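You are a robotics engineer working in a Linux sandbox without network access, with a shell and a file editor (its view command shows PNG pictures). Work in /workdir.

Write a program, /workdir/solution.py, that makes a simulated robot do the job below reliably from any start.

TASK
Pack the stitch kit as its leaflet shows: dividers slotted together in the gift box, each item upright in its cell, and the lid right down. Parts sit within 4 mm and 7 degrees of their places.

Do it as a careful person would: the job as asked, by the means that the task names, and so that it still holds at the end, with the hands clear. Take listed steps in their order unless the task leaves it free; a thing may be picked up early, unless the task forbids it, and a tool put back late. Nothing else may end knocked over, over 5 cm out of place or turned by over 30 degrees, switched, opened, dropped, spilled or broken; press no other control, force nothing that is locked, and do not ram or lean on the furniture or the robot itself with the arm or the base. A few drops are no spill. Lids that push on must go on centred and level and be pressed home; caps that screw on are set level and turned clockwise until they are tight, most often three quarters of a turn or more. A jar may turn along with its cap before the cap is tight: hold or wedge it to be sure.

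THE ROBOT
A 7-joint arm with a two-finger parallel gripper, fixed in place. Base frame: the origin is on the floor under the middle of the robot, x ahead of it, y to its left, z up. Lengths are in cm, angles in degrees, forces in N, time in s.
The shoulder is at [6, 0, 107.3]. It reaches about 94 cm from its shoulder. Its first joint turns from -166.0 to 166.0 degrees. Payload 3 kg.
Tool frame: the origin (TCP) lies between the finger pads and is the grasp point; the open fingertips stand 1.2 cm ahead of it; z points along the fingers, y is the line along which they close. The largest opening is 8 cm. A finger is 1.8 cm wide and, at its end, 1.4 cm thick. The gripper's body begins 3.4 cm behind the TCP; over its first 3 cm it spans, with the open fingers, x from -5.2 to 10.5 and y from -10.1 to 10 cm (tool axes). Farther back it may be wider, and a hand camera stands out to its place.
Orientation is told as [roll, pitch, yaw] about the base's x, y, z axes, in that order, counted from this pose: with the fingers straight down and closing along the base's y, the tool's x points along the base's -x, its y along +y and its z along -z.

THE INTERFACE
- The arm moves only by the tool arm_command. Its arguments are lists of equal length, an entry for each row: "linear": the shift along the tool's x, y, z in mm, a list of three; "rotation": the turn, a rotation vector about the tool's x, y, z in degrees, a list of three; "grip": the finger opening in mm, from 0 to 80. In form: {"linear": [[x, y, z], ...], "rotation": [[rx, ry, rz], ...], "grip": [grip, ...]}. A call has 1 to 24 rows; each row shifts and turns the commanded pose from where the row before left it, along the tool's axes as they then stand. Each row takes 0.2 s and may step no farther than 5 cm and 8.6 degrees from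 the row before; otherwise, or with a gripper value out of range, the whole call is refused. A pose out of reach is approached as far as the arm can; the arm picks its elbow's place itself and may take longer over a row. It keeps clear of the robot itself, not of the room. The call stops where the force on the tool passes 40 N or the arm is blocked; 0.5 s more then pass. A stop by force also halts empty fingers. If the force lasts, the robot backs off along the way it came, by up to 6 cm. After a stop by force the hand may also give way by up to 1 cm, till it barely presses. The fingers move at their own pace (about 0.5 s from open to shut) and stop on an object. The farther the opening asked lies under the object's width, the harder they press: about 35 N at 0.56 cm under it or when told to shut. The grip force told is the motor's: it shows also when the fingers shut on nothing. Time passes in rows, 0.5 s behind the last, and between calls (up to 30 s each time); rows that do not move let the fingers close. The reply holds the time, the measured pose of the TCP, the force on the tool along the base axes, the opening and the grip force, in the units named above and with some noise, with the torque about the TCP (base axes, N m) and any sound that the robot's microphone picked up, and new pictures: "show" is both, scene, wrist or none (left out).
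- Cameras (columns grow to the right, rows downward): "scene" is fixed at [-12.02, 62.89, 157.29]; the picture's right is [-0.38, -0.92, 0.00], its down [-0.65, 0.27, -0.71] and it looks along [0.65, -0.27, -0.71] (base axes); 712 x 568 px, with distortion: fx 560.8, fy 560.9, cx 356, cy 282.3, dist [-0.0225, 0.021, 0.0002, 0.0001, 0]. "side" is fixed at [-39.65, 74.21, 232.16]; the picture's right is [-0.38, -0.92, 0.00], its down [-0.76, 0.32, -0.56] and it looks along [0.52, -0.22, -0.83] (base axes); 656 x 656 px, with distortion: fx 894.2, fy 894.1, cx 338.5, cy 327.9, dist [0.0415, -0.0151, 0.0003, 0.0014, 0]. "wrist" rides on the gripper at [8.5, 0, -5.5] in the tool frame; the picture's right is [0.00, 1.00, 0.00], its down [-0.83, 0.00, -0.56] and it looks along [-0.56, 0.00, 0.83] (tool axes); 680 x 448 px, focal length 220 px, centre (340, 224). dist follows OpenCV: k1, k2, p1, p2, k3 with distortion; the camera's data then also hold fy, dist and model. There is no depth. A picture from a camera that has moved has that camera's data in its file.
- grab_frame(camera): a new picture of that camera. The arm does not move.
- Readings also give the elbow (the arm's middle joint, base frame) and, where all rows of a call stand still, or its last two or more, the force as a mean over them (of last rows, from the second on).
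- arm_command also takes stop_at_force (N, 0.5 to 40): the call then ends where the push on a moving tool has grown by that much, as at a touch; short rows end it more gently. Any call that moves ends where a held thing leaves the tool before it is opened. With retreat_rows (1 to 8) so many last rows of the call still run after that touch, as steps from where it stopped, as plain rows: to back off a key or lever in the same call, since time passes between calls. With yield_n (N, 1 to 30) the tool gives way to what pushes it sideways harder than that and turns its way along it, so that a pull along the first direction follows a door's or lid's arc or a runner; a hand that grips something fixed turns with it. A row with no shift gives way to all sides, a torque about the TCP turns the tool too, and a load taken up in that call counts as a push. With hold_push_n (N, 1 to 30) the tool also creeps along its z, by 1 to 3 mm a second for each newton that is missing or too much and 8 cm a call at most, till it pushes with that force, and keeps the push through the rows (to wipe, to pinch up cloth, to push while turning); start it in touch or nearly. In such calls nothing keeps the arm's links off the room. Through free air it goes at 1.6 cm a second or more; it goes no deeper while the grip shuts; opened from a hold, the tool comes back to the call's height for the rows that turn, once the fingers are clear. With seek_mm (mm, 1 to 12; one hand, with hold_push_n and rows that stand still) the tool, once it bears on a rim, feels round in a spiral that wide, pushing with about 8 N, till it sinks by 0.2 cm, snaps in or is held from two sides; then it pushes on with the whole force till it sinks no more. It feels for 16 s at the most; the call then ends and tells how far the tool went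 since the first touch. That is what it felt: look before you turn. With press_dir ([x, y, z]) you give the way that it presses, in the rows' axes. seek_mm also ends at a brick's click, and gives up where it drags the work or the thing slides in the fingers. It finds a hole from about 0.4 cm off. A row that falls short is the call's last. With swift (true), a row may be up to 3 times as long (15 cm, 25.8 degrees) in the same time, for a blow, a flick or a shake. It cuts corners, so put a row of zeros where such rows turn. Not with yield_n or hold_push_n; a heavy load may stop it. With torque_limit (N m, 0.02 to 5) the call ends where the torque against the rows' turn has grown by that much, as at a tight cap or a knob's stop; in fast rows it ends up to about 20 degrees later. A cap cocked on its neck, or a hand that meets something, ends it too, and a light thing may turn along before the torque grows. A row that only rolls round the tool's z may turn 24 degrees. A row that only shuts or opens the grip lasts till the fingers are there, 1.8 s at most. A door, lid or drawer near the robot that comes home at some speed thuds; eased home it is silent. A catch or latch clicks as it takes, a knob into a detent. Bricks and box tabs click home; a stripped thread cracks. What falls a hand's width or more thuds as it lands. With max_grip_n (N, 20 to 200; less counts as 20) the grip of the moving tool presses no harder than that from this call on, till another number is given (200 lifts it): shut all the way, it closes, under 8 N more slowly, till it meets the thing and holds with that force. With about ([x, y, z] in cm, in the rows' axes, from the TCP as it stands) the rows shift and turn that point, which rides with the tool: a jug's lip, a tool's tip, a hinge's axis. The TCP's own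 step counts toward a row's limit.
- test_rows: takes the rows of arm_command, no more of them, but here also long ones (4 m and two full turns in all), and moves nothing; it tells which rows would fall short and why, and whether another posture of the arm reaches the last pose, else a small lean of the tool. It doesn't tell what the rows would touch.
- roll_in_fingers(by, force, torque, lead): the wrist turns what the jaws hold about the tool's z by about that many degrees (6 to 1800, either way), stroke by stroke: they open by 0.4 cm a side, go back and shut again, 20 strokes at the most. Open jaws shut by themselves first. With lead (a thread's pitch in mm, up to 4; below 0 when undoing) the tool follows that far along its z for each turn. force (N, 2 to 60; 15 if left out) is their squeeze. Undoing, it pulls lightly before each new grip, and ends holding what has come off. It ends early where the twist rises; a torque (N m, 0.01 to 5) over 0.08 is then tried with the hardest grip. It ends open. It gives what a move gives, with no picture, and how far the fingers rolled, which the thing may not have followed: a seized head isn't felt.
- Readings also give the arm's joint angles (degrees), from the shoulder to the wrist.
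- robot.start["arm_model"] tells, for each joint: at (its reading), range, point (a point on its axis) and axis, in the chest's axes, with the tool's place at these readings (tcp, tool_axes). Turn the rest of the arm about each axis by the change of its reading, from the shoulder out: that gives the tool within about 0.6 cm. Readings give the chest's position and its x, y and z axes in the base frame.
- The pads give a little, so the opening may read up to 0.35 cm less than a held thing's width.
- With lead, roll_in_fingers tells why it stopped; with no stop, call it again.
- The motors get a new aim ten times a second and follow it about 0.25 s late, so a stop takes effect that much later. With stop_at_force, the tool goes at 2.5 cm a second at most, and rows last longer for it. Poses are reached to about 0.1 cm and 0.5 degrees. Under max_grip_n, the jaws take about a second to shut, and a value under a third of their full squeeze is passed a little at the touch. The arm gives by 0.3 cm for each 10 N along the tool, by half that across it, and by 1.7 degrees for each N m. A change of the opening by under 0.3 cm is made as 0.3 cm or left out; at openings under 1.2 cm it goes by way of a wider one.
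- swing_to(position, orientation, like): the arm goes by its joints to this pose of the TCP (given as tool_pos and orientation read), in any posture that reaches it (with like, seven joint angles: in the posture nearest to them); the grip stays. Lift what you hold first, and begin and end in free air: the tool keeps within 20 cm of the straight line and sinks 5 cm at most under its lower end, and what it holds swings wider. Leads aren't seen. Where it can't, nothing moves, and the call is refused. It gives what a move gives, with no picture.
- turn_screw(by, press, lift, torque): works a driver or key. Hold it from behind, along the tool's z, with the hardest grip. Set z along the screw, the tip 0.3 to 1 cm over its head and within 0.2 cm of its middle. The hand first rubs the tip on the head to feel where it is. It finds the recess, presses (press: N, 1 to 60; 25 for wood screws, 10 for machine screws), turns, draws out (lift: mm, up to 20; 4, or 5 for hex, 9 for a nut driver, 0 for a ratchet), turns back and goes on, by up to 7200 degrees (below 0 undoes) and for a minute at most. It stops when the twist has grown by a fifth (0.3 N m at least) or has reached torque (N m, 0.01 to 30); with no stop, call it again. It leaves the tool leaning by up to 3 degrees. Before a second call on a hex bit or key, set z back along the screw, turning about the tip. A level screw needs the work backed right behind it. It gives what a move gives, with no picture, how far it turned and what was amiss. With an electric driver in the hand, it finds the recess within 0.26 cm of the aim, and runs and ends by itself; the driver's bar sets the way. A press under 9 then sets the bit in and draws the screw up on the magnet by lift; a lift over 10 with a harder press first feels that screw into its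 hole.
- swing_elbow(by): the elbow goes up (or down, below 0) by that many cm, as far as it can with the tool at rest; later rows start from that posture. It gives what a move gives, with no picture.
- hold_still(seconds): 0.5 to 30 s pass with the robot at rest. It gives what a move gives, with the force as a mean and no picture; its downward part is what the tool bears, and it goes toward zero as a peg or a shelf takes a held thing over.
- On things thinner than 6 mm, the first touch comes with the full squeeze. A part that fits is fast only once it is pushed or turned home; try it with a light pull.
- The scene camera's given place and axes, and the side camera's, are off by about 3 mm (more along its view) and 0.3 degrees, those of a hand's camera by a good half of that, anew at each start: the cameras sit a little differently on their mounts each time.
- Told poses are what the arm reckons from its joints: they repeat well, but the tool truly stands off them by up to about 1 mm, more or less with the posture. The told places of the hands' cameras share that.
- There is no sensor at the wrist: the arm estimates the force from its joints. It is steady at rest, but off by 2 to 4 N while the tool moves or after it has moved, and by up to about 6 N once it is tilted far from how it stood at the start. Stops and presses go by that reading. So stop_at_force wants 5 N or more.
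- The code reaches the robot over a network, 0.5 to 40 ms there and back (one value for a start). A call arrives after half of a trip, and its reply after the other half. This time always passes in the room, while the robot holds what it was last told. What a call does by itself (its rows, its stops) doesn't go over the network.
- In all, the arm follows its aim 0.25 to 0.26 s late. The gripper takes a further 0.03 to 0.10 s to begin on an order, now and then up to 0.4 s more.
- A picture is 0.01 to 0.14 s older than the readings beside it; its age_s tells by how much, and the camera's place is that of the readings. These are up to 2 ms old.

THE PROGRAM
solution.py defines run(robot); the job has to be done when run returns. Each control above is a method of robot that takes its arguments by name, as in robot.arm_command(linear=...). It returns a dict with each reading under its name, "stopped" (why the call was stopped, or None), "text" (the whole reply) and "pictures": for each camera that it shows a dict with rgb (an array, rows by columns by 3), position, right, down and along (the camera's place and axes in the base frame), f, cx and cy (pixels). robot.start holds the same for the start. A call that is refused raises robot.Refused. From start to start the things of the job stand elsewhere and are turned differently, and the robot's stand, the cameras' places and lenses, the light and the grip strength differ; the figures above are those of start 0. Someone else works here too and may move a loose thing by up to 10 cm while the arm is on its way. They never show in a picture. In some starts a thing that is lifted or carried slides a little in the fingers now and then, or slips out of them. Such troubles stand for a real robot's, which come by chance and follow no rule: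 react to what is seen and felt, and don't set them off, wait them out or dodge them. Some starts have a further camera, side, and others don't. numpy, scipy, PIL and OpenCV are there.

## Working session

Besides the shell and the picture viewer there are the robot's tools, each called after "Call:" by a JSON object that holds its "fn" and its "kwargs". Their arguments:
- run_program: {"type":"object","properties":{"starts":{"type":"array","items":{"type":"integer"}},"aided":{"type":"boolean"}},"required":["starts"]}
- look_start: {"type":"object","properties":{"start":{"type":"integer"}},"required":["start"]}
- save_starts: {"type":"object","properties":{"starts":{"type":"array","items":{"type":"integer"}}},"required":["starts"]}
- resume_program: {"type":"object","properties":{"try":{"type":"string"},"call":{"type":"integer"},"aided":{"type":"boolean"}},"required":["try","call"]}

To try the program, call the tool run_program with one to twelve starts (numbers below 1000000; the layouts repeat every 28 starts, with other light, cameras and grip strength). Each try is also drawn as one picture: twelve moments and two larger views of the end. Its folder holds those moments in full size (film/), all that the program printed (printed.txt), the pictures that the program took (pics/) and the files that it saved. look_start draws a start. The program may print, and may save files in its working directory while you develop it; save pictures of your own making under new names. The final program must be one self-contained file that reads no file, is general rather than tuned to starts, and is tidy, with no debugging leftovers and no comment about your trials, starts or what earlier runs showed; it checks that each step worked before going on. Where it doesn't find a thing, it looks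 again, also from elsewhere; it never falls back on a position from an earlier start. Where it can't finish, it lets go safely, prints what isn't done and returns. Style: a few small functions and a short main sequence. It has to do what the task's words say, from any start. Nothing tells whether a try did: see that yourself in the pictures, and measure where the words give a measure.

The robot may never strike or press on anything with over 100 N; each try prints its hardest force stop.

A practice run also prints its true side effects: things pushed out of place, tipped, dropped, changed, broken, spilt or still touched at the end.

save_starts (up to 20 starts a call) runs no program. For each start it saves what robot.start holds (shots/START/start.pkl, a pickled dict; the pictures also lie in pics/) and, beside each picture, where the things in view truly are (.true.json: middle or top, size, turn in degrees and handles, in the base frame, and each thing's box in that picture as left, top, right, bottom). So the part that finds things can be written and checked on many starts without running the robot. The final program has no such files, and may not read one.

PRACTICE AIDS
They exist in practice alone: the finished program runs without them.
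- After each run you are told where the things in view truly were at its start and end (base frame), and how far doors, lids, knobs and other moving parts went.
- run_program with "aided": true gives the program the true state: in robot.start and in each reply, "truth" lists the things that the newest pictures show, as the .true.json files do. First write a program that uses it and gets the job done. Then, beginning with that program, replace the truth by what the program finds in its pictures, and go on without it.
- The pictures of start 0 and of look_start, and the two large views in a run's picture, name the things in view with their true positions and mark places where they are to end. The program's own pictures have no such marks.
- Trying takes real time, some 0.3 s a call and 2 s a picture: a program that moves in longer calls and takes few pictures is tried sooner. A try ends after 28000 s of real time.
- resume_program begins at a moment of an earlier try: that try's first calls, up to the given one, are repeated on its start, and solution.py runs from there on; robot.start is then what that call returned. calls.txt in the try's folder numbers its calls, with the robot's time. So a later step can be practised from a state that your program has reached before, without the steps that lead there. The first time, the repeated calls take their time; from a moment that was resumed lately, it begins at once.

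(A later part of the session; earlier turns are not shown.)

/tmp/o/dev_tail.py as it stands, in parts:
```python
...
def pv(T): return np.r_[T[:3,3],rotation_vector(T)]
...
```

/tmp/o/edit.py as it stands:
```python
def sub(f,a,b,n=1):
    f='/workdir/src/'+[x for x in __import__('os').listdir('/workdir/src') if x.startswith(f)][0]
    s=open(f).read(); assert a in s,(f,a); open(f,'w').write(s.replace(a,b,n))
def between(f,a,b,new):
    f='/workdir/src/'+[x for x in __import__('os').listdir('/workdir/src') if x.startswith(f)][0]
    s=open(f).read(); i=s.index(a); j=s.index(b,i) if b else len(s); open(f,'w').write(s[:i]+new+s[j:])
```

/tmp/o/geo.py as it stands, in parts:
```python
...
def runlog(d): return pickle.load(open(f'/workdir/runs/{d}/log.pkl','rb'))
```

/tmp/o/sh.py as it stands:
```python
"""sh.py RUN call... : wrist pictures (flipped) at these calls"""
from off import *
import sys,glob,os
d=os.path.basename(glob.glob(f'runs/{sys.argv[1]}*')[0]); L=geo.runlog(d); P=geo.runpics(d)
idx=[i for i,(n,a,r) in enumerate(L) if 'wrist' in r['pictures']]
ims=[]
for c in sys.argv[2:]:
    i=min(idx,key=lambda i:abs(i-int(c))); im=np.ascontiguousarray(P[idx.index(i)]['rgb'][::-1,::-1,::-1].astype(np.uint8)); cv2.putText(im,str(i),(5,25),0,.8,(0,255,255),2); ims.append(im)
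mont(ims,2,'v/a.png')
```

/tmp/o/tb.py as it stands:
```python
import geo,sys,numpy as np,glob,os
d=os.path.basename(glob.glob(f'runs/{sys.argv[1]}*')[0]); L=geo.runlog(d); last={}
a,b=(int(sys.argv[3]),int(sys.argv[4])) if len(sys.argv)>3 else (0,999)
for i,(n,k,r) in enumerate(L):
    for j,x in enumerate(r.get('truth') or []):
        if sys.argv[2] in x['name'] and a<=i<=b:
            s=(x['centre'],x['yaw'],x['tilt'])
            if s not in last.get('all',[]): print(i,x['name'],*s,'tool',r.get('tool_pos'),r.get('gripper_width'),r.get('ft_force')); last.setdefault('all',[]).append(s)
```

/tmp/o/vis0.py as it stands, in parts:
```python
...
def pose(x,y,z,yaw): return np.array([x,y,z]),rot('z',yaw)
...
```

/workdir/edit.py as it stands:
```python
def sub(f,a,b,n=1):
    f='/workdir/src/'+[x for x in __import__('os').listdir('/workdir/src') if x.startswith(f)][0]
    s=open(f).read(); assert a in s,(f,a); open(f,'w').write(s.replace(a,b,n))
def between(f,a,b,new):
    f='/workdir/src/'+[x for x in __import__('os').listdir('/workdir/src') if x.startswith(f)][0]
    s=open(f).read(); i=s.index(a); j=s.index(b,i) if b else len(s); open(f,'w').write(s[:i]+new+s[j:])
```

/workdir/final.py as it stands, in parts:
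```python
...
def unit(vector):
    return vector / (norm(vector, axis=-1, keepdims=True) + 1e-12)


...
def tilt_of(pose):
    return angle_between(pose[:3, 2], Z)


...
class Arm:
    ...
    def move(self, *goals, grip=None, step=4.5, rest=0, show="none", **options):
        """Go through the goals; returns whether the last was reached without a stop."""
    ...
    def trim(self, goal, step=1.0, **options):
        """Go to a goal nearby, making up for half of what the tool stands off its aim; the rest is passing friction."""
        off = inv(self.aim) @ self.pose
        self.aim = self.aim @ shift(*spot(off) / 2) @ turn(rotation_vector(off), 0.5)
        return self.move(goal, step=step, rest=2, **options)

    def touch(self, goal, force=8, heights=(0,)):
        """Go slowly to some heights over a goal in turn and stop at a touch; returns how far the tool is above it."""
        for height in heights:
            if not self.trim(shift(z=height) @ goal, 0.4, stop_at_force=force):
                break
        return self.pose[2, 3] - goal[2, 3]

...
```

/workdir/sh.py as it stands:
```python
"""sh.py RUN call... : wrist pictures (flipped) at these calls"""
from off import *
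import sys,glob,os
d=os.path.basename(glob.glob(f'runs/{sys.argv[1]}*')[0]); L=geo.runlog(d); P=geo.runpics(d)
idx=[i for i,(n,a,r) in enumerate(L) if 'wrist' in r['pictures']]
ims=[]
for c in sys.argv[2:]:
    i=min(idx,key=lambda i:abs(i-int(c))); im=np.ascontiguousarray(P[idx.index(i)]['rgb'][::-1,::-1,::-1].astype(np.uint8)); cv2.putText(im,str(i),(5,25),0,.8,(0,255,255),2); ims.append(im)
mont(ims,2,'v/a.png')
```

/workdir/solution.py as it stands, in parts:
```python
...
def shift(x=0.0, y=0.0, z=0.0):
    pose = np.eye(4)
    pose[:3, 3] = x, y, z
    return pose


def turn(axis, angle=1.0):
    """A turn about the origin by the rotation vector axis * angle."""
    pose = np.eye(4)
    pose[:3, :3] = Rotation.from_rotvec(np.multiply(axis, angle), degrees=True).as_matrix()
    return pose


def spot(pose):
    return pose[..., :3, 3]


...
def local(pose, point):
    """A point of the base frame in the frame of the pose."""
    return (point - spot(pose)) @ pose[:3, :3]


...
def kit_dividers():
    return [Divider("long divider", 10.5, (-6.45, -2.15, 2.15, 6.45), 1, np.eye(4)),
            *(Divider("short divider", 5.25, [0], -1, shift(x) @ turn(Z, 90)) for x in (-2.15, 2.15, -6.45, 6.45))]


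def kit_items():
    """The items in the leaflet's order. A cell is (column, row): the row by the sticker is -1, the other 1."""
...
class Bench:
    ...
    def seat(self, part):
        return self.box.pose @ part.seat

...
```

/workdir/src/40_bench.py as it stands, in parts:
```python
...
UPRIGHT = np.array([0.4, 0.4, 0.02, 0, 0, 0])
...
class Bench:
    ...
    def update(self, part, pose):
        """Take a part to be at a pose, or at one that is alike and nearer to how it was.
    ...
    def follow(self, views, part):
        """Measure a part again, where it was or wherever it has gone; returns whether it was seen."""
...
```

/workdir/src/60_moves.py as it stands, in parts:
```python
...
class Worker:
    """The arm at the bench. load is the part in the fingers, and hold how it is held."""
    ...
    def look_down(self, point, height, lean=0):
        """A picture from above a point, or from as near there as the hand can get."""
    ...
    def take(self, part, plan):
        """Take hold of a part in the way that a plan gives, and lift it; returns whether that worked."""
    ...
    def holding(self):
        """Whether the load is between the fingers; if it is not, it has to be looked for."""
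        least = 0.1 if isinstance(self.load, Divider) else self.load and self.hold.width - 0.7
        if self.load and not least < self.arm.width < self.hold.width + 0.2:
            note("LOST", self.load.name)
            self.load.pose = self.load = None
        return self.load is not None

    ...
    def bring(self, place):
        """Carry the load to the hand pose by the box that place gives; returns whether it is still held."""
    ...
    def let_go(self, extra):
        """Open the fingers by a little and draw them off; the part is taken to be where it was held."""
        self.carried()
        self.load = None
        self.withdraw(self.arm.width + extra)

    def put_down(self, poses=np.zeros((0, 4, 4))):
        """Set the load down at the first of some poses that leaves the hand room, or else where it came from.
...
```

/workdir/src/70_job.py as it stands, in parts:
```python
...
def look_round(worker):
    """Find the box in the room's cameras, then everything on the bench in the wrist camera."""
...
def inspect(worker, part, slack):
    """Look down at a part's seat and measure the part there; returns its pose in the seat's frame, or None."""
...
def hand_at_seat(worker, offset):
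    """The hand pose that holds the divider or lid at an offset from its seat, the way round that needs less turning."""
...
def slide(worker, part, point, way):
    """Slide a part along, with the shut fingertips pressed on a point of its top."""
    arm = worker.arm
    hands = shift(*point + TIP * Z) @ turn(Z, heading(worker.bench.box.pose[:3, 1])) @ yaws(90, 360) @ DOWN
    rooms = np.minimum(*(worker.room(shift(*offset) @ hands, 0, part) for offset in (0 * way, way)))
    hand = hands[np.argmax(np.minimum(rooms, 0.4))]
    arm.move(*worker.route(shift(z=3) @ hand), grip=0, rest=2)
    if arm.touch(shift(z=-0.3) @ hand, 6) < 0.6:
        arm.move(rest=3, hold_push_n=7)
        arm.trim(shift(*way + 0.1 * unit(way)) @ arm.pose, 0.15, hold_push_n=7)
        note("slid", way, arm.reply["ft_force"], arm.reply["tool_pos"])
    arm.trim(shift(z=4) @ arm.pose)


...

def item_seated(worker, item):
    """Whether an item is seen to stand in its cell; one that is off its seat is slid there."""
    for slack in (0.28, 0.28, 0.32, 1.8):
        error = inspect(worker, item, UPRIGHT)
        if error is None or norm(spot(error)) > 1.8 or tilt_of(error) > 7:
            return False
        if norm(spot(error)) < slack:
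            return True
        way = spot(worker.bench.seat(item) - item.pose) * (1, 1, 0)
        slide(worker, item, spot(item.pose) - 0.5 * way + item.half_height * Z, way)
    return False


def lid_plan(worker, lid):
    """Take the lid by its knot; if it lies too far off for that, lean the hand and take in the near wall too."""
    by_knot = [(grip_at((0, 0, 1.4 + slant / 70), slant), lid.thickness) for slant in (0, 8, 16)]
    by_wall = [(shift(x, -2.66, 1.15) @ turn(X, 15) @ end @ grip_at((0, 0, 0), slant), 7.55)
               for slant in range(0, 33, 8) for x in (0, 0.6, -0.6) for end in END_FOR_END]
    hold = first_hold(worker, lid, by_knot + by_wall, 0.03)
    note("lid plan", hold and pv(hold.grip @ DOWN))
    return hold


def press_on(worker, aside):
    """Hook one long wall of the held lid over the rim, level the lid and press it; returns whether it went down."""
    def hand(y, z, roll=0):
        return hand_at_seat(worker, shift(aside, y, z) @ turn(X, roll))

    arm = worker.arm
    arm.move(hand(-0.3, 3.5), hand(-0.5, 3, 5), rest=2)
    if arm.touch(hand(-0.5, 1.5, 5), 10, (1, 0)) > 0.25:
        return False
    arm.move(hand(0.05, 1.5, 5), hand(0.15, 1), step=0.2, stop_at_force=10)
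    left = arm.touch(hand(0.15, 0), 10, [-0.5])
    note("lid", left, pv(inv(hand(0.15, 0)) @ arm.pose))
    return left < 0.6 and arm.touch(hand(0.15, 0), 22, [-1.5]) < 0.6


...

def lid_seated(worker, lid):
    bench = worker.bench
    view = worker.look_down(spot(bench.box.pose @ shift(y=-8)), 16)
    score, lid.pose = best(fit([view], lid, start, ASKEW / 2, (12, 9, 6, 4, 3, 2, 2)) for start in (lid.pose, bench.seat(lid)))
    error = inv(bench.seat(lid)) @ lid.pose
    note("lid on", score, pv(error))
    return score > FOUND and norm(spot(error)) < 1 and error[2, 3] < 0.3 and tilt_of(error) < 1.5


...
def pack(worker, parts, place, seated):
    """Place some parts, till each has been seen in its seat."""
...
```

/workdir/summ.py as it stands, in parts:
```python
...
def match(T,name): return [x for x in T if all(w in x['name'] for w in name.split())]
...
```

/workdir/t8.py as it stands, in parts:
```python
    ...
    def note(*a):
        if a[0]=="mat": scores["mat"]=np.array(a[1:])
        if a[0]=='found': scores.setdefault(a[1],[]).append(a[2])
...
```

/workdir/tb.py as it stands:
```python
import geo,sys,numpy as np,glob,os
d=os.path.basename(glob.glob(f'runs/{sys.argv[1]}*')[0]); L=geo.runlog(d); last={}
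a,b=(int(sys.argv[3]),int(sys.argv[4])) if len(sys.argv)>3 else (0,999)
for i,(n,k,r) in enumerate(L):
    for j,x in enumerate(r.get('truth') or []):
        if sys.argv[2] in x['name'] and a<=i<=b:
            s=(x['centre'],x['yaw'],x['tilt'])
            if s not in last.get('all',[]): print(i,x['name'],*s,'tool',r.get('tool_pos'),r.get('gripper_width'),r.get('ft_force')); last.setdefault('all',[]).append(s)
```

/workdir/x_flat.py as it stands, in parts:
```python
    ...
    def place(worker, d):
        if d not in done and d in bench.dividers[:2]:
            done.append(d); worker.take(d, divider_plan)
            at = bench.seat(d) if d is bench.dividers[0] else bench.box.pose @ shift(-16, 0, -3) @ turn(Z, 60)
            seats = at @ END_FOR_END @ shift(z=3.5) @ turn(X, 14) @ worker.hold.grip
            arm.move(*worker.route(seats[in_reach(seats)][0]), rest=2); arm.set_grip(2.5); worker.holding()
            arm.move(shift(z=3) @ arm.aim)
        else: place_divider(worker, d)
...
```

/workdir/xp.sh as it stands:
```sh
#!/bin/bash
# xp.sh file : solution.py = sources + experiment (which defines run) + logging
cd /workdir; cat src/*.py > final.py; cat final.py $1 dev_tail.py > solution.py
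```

View /workdir/runs/028_start13/film.png

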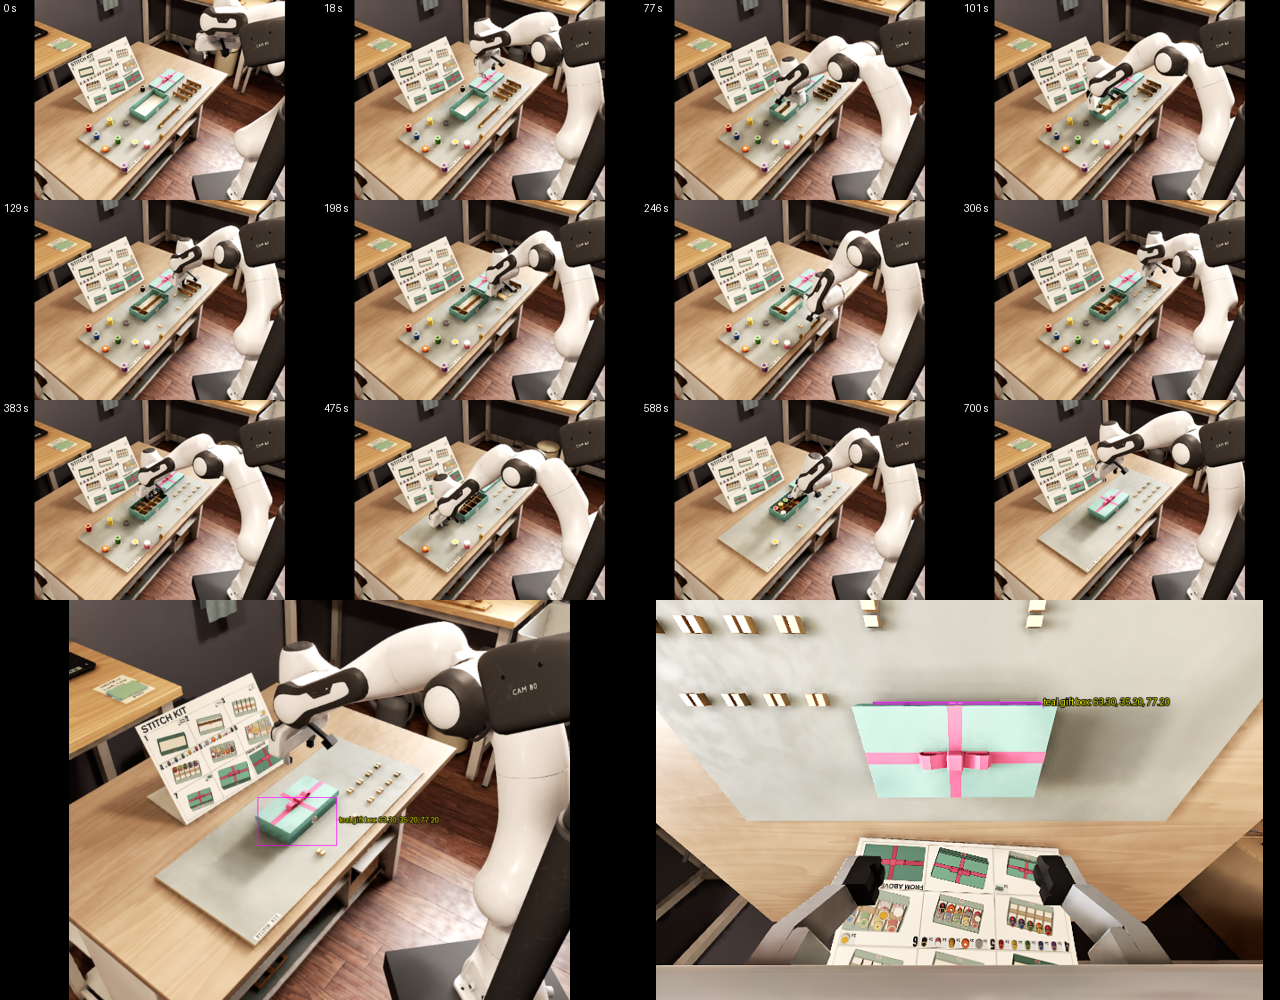

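```bash
cd /workdir; export OMP_NUM_THREADS=1; cat > fin.py <<'E'
"""fin.py PREFIX: last true places against the seats (aided logs)"""
import geo,sys,glob,os,numpy as np
from solution import *
np.set_printoptions(precision=2,suppress=True,linewidth=160)
for d in sorted(sum([[os.path.basename(x) for x in glob.glob(f'runs/{a}*')] for a in sys.argv[1:]],[])):
    L=geo.runlog(d); last={}
    for i,(n,k,r) in enumerate(L):
        T=r.get('truth') or []; bx=[x for x in T if 'box' in x['name']]
        if not bx: continue
        B=shift(*bx[0]['centre'])@turn(Z,bx[0]['yaw'])@shift(z=2.3)
        for x in T:
            l=local(B,np.array(x['centre']))
            last[x['name']+(str(int(round((l[0]+6.45)/4.3))) if 'short' in x['name'] else '')]=(l,x['tilt'],(x['yaw']-bx[0]['yaw']+45)%90-45,i)
    E=[]
    for p in kit_dividers()+kit_items():
        nm=p.name+(str(int(round((p.seat[0,3]+6.45)/4.3))) if 'short' in p.name else '')
        k=[k for k in last if all(w in k for w in nm.split())]
        if not k: continue
        l,t,y,i=last[k[0]]; E.append((norm(l-spot(p.seat)),nm,min(t,180-t),abs(y) if 'div' in nm else 0))
    E.sort(reverse=True)
    print(d,len(E),'parts; worst',[(round(float(e[0]),2),e[1]) for e in E[:3]],'tilt',max(e[2] for e in E),'yaw',max(e[3] for e in E))
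E
python fin.py 028; sed -n '/take lid/,$p' runs/028_start13/notes.txt | cut -c1-150; python tb.py 028_start13 box 240 300; python sh.py 028_start13 249 255 262 269
```

```text
028_start12 15 parts; worst [(0.19, 'blue spool'), (0.18, 'purple spool'), (0.14, 'red spool')] tilt 0 yaw 0
028_start13 15 parts; worst [(0.11, 'bead pot'), (0.11, 'pin tin'), (0.1, 'tape measure')] tilt 0 yaw 1.0
028_start16 15 parts; worst [(0.32, 'purple spool'), (0.18, 'black spool'), (0.17, 'short divider0')] tilt 1 yaw 1.0
028_start18 15 parts; worst [(0.2, 'tape measure'), (0.18, 'purple spool'), (0.18, 'bead pot')] tilt 0 yaw 1.0
028_start19 15 parts; worst [(0.22, 'purple spool'), (0.21, 'thimble'), (0.19, 'pin tin')] tilt 0 yaw 1.0
028_start20 15 parts; worst [(0.14, 'short divider1'), (0.14, 'pin tin'), (0.11, 'blue spool')] tilt 0 yaw 0.0
028_start26 15 parts; worst [(0.16, 'red spool'), (0.13, 'yellow spool'), (0.11, 'short divider2')] tilt 2 yaw 3.0
028_start27 15 parts; worst [(0.22, 'purple spool'), (0.17, 'green spool'), (0.15, 'thimble')] tilt 0 yaw 1.0
028_start7 15 parts; worst [(0.22, 'purple spool'), (0.16, 'pin tin'), (0.11, 'bead pot')] tilt 2 yaw 1.0
028_start8 15 parts; worst [(0.15, 'blue spool'), (0.15, 'green spool'), (0.15, 'thimble')] tilt 0 yaw 1.0
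[251] take lid -0.12 [  0.     2.66   1.15   0.    23.49 178.46] [ 84.84  18.92  78.01  66.39 159.74  21.03]
[252] closed 7.35
[254] held lid 0.27 0.42 [-0.17 -0.09 -0.14 -0.13  0.26 -0.05] 
[254] follow gift box 0.50 [-0.04  0.12  0.02  0.   -0.   -0.17]
[254]    then 0.50 [-0.04  0.12  0.02  0.   -0.   -0.17]
[259] STOP stopped in row 3: the force on the tool changed by as much as was asked; the commanded pose now lies on the row's line, as far along as the
[259] lid 0.88 [-0.02  0.33 -0.83 -0.73  0.25 -0.02]
[261] held lid 0.27 0.41 [-0.01 -0.05 -0.09 -4.83  0.42 -0.16] 
[261] follow gift box 0.43 [ 0.2   0.23 -0.02 -0.    0.    0.3 ]
[261]    then 0.43 [ 0.2   0.23 -0.02 -0.    0.    0.3 ]
[265] STOP stopped in row 7: the force on the tool changed by as much as was asked; the commanded pose now lies on the row's line, as far along as the
[266] STOP stopped in row 3: the force on the tool changed by as much as was asked; the commanded pose now lies on the row's line, as far along as the
[266] lid 1.27 [ 0.01  0.24 -1.25  1.24 -0.21  0.11]
[268] held lid 0.27 0.36 [ 0.03 -0.   -0.   -0.28  0.04 -0.01] 
[268] follow gift box 0.41 [-0.24 -0.12 -0.01  0.    0.   -0.03]
[268]    then 0.41 [-0.24 -0.12 -0.01  0.    0.   -0.03]
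[273] STOP stopped in row 6: the force on the tool changed by as much as was asked; the commanded pose now lies on the row's line, as far along as the
[273] lid -0.16 [-0.01 -0.05  0.16  0.36  0.   -0.18]
[274] STOP stopped in row 4: the force on the tool changed by as much as was asked; the commanded pose now lies on the row's line, as far along as the
[277] lid on 0.82 [-0.03 -0.12  0.01 -0.48  0.1   0.23]
240 teal gift box [63.5, 35.2, 77.2] -45.0 0 tool [58.66, 36.51, 83.57] 3.59 [0.9, -0.8, 0.6]
258 teal gift box [63.4, 35.3, 77.2] -45.0 0 tool [61.38, 33.48, 82.03] 7.15 [-1.0, 1.2, 3.2]
259 teal gift box [63.5, 35.4, 77.2] -45.0 0 tool [61.49, 33.48, 81.92] 7.14 [1.2, 1.8, 3.5]
260 teal gift box [63.4, 35.4, 77.2] -45.0 0 tool [61.38, 33.5, 84.33] 7.15 [-0.4, -0.3, 2.8]
265 teal gift box [63.3, 35.3, 77.2] -45.0 0 tool [61.61, 33.58, 82.64] 7.13 [-0.7, 1.2, 3.2]
272 teal gift box [63.3, 35.2, 77.2] -45.0 0 tool [61.66, 33.4, 82.6] 7.13 [-1.8, -0.3, 7.8]
```

View /workdir/v/a.png

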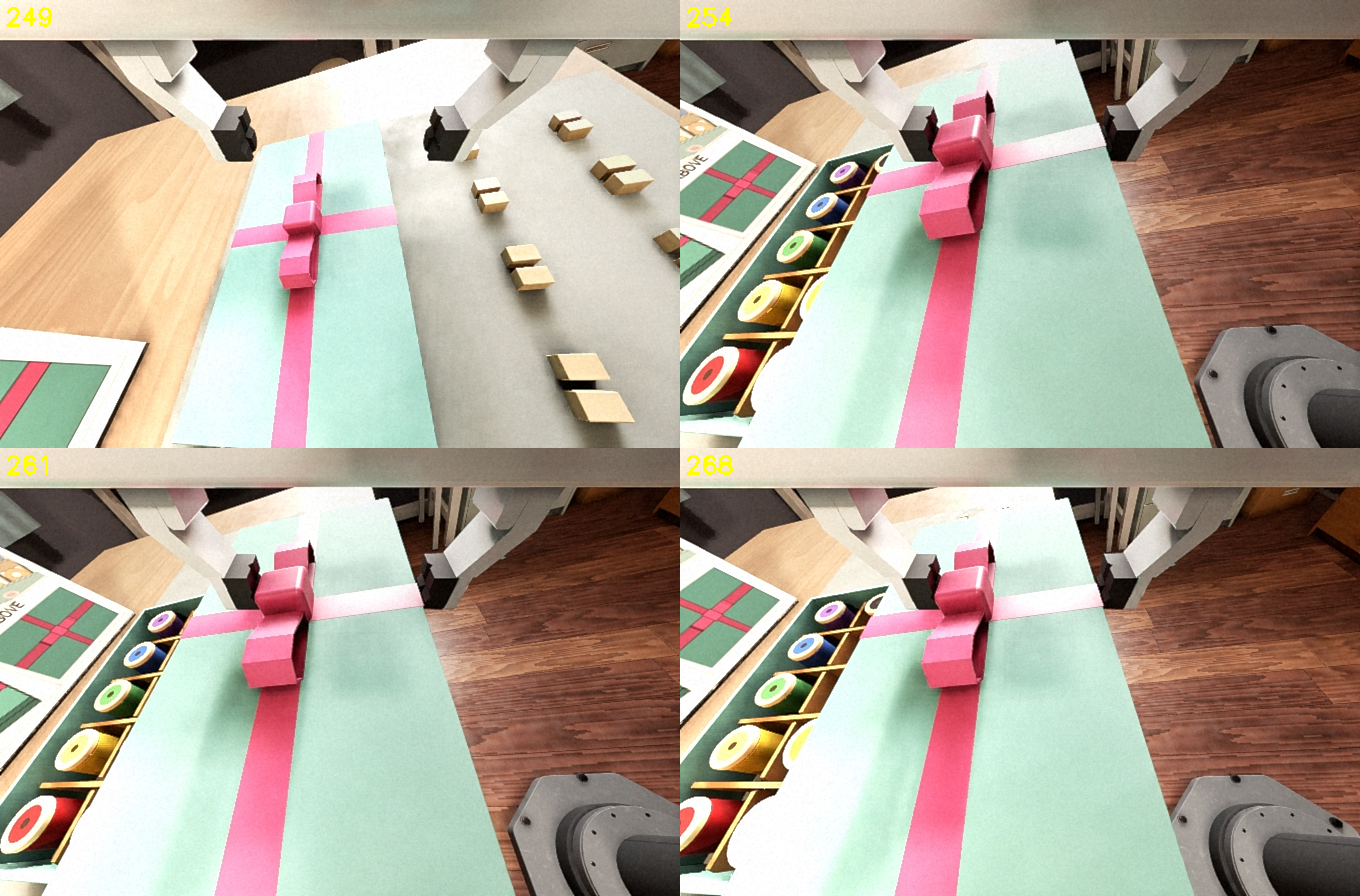

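```bash
cd /workdir; export OMP_NUM_THREADS=1; for d in runs/028_*; do grep -A12 "drop purple" $d/notes.txt | grep -m2 "drop purple\|inspect purple" | cut -c1-90 | tr '\n' ' '; echo; done; sed -n '/take purple/,/take blue/p' runs/028_start16/notes.txt | grep -v "then\|STOP" | cut -c1-130; python tb.py 028_start16 purple 90 125; python tb.py 028_start16 box 60 125
```

```text
[98] drop purple spool -0.01 [-0.05 -0.    1.29  0.39  0.23 89.73] [101] inspect purple spool 0.78 [-0.09  0.12  0.    0.   -0.    0.  ] 
[127] drop purple spool -0.05 [ 0.01 -0.04  1.25  0.16  0.31 90.18] [130] inspect purple spool 0.78 [ 0.08 -0.12  0.01  0.   -0.   -0.  ] 
[102] drop purple spool 0.00 [ 0.02  0.01  1.3  -0.    0.16 89.95] [105] inspect purple spool 0.76 [ 0.38 -0.01  0.01 -0.   -0.   -0.  ] 
[100] drop purple spool -0.01 [-0.03  0.02  1.29 -0.    0.   89.75] [103] inspect purple spool 0.75 [-0.08  0.18  0.    0.   -0.    0.  ] 
[96] drop purple spool 0.05 [-0.01  0.07  1.45 -0.08 -0.24 90.06] [99] inspect purple spool 0.80 [ 0.07  0.14  0.01  0.   -0.    0.  ] 
[97] drop purple spool 0.08 [ 0.06 -0.04  1.58 -0.    0.   89.95] [100] inspect purple spool 0.75 [ 0.17 -0.05  0.    0.   -0.   -0.  ] 
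[99] drop purple spool 0.04 [-0.01  0.05  1.44  0.08  0.24 90.39] [102] inspect purple spool 0.79 [ 0.03  0.1   0.    0.   -0.    0.  ] 
[110] drop purple spool 0.05 [-0.07  0.    1.35  0.24 -0.24 89.9 ] [113] inspect purple spool 0.74 [ 0.04  0.17  0.    0.   -0.    0.  ] 
[110] drop purple spool 0.05 [-0.03 -0.02  0.95 -0.02  0.03 89.68] [113] inspect purple spool 0.87 [-0.01 -0.5   0.   -0.   -0.   -0.  ] 
[106] drop purple spool 0.10 [-0.01  0.02  1.5   0.16 -0.16 90.  ] [109] inspect purple spool 0.81 [-0.06  0.02  0.01  0.   -0.    0.  ] 
[97] take purple spool 0.05 [ 0.   0.   2.4  0.  -0.   0. ] [  25.55   42.72   79.27   89.54 -156.15    0.  ]
[98] closed 2.64
[100] held purple spool 0.68 0.52 [ 0.22 -0.03 -0.13 -0.07 -0.98 -0.01] 
[100] follow gift box 0.78 [-0.01  0.05 -0.02 -0.    0.    0.01]
[102] drop purple spool 0.00 [ 0.02  0.01  1.3  -0.    0.16 89.95]
[105] follow gift box 0.70 [-0.   -0.04 -0.   -0.   -0.   -0.07]
[105] inspect purple spool 0.76 [ 0.38 -0.01  0.01 -0.   -0.   -0.  ]
[109] slid [-0.26  0.28 -0.  ] [0.2, -1.6, 7.1] [57.64, 38.07, 80.33]
[111] follow gift box 0.69 [-0.    0.    0.    0.   -0.    0.01]
[111] inspect purple spool 0.71 [ 0.34  0.02  0.    0.   -0.   -0.  ]
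[115] slid [-0.25  0.23 -0.  ] [0.7, -1.7, 7.2] [57.62, 38.16, 80.34]
[117] follow gift box 0.68 [-0.    0.01  0.    0.   -0.    0.06]
[117] inspect purple spool 0.71 [ 0.25  0.04  0.01 -0.   -0.   -0.  ]
[117] plan blue spool 0.00
[118] follow blue spool 0.68 [-0.05  0.   -0.   -0.    0.   -0.  ]
[118] plan blue spool 0.00
[120] take blue spool -0.16 [ 0.   0.   2.4  0.  -0.   0. ] [  37.93   42.48   79.3    89.56 -156.14    0.  ]
90 purple thread spool [25.5, 42.7, 76.8] -147.0 0 tool [47.05, 48.9, 78.18] 0.24 [-0.8, -1.1, 6.2]
98 purple thread spool [25.6, 42.6, 76.8] -148.0 2 tool [25.64, 42.68, 79.37] 2.64 [-1.0, 0.6, 2.6]
99 purple thread spool [25.6, 42.6, 80.3] -148.0 2 tool [25.57, 42.62, 82.8] 2.64 [-0.3, 0.2, 0.2]
100 purple thread spool [57.6, 38.1, 83.0] -163.0 2 tool [57.62, 38.23, 85.56] 2.64 [0.7, 1.3, 0.4]
101 purple thread spool [57.6, 38.1, 82.9] -163.0 2 tool [57.6, 38.21, 85.44] 2.64 [0.3, 1.2, 1.1]
102 purple thread spool [57.5, 38.2, 78.5] -163.0 2 tool [57.57, 38.24, 81.07] 2.64 [-0.6, 0.3, 1.1]
103 purple thread spool [57.7, 37.9, 77.2] -161.0 0 tool [57.57, 38.24, 81.07] 3.15 [-0.6, 0.4, 1.3]
109 purple thread spool [57.7, 38.0, 77.2] -160.0 0 tool [57.64, 38.07, 80.33] 0.0 [0.2, -1.6, 7.1]
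115 purple thread spool [57.7, 38.1, 77.2] -160.0 0 tool [57.62, 38.16, 80.34] 0.0 [0.7, -1.7, 7.2]
60 teal gift box [49.3, 42.2, 77.2] -45.0 0 tool [54.13, 38.24, 85.38] 8.01 [0.1, 0.4, 0.9]
69 teal gift box [49.4, 42.3, 77.2] -45.0 0 tool [49.75, 45.58, 81.48] 0.24 [-0.5, -1.0, 0.1]
87 teal gift box [49.5, 42.4, 77.2] -45.0 0 tool [46.96, 48.93, 80.69] 0.24 [0.4, 0.6, 0.6]
```

```bash
cd /workdir; export OMP_NUM_THREADS=1; cat > t43.py <<'E'
import geo,sys,re,glob,os,numpy as np
def nums(s): return [float(x) for x in re.findall(r'-?\d+\.\d*',s)]
np.set_printoptions(precision=2,suppress=True,linewidth=160)
for d in sorted(os.listdir('runs')):
    if not os.path.exists(f'runs/{d}/notes.txt'): continue
    N=[(int(m[1]),m[2]) for m in (re.match(r'\[(\d+)\] +(.*)',n) for n in open(f'runs/{d}/notes.txt')) if m]
    L=None
    for j,(i,t) in enumerate(N):
        if t.startswith(('slid','nudge')):
            a=[x for x in N[:j] if x[1].startswith('inspect')][-1]; b=([x for x in N[j:] if x[1].startswith('inspect')]+[(0,'0. 0. 0.')])[0]
            L=L or geo.runlog(d); r=L[i][2]; r0=L[i-1][2]; R=np.array([[.707,-.707],[.707,.707]])
            print(d,i,a[1][8:20],np.array(nums(a[1])[1:3]),'->',np.array(nums(b[1])[1:3]),'tool',R@(np.array(r['tool_pos'])-r0['tool_pos'])[:2],'dz %.2f'%(r['tool_pos'][2]-r0['tool_pos'][2]),'yaw',round(r['orientation'][2]+45),'F',R@(np.array(r['ft_force'])-r0['ft_force'])[:2],r['ft_force'][2])
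E
python t43.py
```

```text
011_start5 134 red spool 0. [-0.41  0.36] -> [-0.41  0.04] tool [ 0.47 -0.42] dz 0.01 yaw 179 F [-3.89  3.75] 6.7
011_start5 140 red spool 0. [-0.41  0.04] -> [0.07 0.02] tool [0.51 0.01] dz -0.01 yaw 178 F [-3.04  1.06] 6.5
011_start5 218 black spool  [ 0.36 -0.02] -> [-0.06 -0.01] tool [-0.42  0.04] dz -0.01 yaw 178 F [3.18 1.2 ] 5.7
012_start0 199 white tin 0. [-0.15 -0.33] -> [0.06 0.19] tool [0.18 0.42] dz 0.00 yaw 89 F [-0.07 -1.63] 6.7
012_start1 199 white tin 0. [0.09 0.44] -> [-0.04 -0.01] tool [-0.11 -0.45] dz 0.03 yaw 90 F [0.92 2.76] 7.0
012_start6 214 white tin 0. [-0.49 -0.91] -> [0.02 0.13] tool [0.52 1.  ] dz -0.01 yaw 90 F [-1.34  0.64] 5.5
021_start21 158 pin tin 0.77 [-0.03 -0.5 ] -> [0.04 0.15] tool [0.07 0.59] dz 0.00 yaw 90 F [-1.7 -0. ] 7.9
022_start1 213 white tin 0. [0.46 0.23] -> [0.02 0.12] tool [-0.45 -0.13] dz 0.01 yaw 179 F [3.25 2.12] 7.3
022_start4 251 white tin 0. [ 0.34 -0.8 ] -> [0.07 0.12] tool [-0.33  0.87] dz 0.00 yaw 90 F [ 0.99 -0.14] 6.6
022_start6 174 pin tin 0.67 [0.06 0.55] -> [-0.05  0.38] tool [-0.01 -0.37] dz 0.02 yaw 90 F [0.42 6.08] 7.1
022_start6 180 pin tin 0.64 [-0.05  0.38] -> [-0.02  0.25] tool [ 0.05 -0.26] dz 0.04 yaw 90 F [-2.19  5.02] 6.2
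022_start6 246 white tin 0. [0.4  1.07] -> [0.06 0.13] tool [-0.34 -1.05] dz 0.01 yaw 90 F [1.06 4.6 ] 6.5
028_start13 245 white tin 0. [-0.43 -0.34] -> [0.09 0.14] tool [0.5  0.39] dz -0.01 yaw 180 F [-1.13  1.7 ] 6.0
028_start16 109 purple spool [ 0.38 -0.01] -> [0.34 0.02] tool [-0.42  0.02] dz 0.00 yaw 180 F [2.33 1.06] 7.1
028_start16 115 purple spool [0.34 0.02] -> [0.25 0.04] tool [-0.36  0.01] dz 0.01 yaw 180 F [1.98 1.56] 7.2
028_start19 213 white tin 0. [ 0.14 -0.53] -> [0.02 0.17] tool [-0.12  0.62] dz -0.01 yaw 90 F [-1.2  -1.06] 8.4
028_start20 159 pin tin 0.79 [-0.01 -0.3 ] -> [0.01 0.16] tool [0.04 0.47] dz 0.00 yaw 90 F [-0.57 -0.28] 6.9
028_start7 117 purple spool [-0.01 -0.5 ] -> [0.06 0.27] tool [0.08 0.69] dz -0.01 yaw 90 F [-0.28  0.14] 6.3
028_start7 233 white tin 0. [ 0.24 -0.62] -> [0.03 0.19] tool [-0.22  0.77] dz 0.01 yaw 90 F [2.19 0.07] 7.0
```

```bash
cd /workdir; export OMP_NUM_THREADS=1; python - <<'E'
from edit import *
between('70','def press_on(worker, aside):','def lid_seated(','''def press_on(worker):
    """Hook one corner of the held lid over the box's, level the lid and press it; returns whether it went down."""
    def hand(aside, height, lean=0):
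        return hand_at_seat(worker, shift(aside, aside, height) @ turn((1, -0.5, 0), lean))

    arm = worker.arm
    arm.move(hand(-0.3, 4.2), hand(-0.55, 3.5, 5), rest=2)
    if arm.touch(hand(-0.55, 1.9, 5), 10, (1, 0)) > 0.25:
        return False
    arm.move(hand(0.05, 1.9, 5), hand(0.15, 1.2), step=0.2, stop_at_force=10)
    left = arm.touch(hand(0.15, 0), 10, [-0.5])
    note("lid", left, pv(inv(hand(0.15, 0)) @ arm.pose))
    return left < 0.6 and arm.touch(hand(0.15, 0), 22, [-1.5]) < 0.6


def place_lid(worker, lid):
    """Past the held lid the box shows only at a slant, so it is measured from above beforehand."""
    def before_box():
        return shift(*-15 * box.pose[:3, 1]) @ hand_at_seat(worker, shift(z=4.2))

    arm, bench, box = worker.arm, worker.bench, worker.bench.box
    bench.follow([worker.look_down(spot(box.pose), 14)], box)
    from_above = box.pose
    if not (worker.take(lid, lid_plan) and worker.bring(before_box)):
        return
    if norm(spot(box.pose - from_above)) < 0.6:
        bench.update(box, from_above)
    if press_on(worker):
        worker.let_go(1.2)
    elif worker.holding():
        arm.move(shift(z=3) @ arm.aim, step=1)
        worker.put_down()


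''')
between('70','def item_seated(','def lid_plan(','''def item_seated(worker, item):
    """Whether an item is seen to stand in its cell; one that is off its seat is slid there, by ever longer strokes."""
    for stroke in (1, 1.4, 1.7, 2, 0):
        error = inspect(worker, item, UPRIGHT)
        if error is None or norm(spot(error)) > 1.8 or tilt_of(error) > 7:
            return False
        if norm(spot(error)) < 0.27:
            return True
        if stroke:
            way = stroke * spot(worker.bench.seat(item) - item.pose) * (1, 1, 0)
            slide(worker, item, spot(item.pose) - 0.5 * way + item.half_height * Z, way)
    print(f"The {item.name} stands in its cell, but {10 * norm(spot(error)):.1f} mm off its place.")
    return True


''')
sub('70','arm.trim(shift(*way + 0.1 * unit(way)) @ arm.pose','arm.trim(shift(*way) @ arm.pose')
E
cat > x_lid2.py <<'E'

def run(robot):
    worker = Worker(robot); bench = worker.bench
    bench.parts = [bench.lid]
    look_round(worker)
    k=int(100*bench.box.pose[0,3])%4; b=0.3*np.array([(1,1),(1,-1),(-1,1),(-1,-1)][k]); once=[]
    global press_on
    old=press_on
    def biased(w):
        if not once: bench.box.pose=bench.box.pose@shift(*b); once.append(1); note("BIAS",b)
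        return old(w)
    press_on=biased
    try: pack(worker, [bench.lid], place_lid, lid_seated); print("lid ok")
    except Unfinished as t: print(t)
E
./xp.sh x_lid2.py; python -c "import solution"
```

```text
(no output)
```

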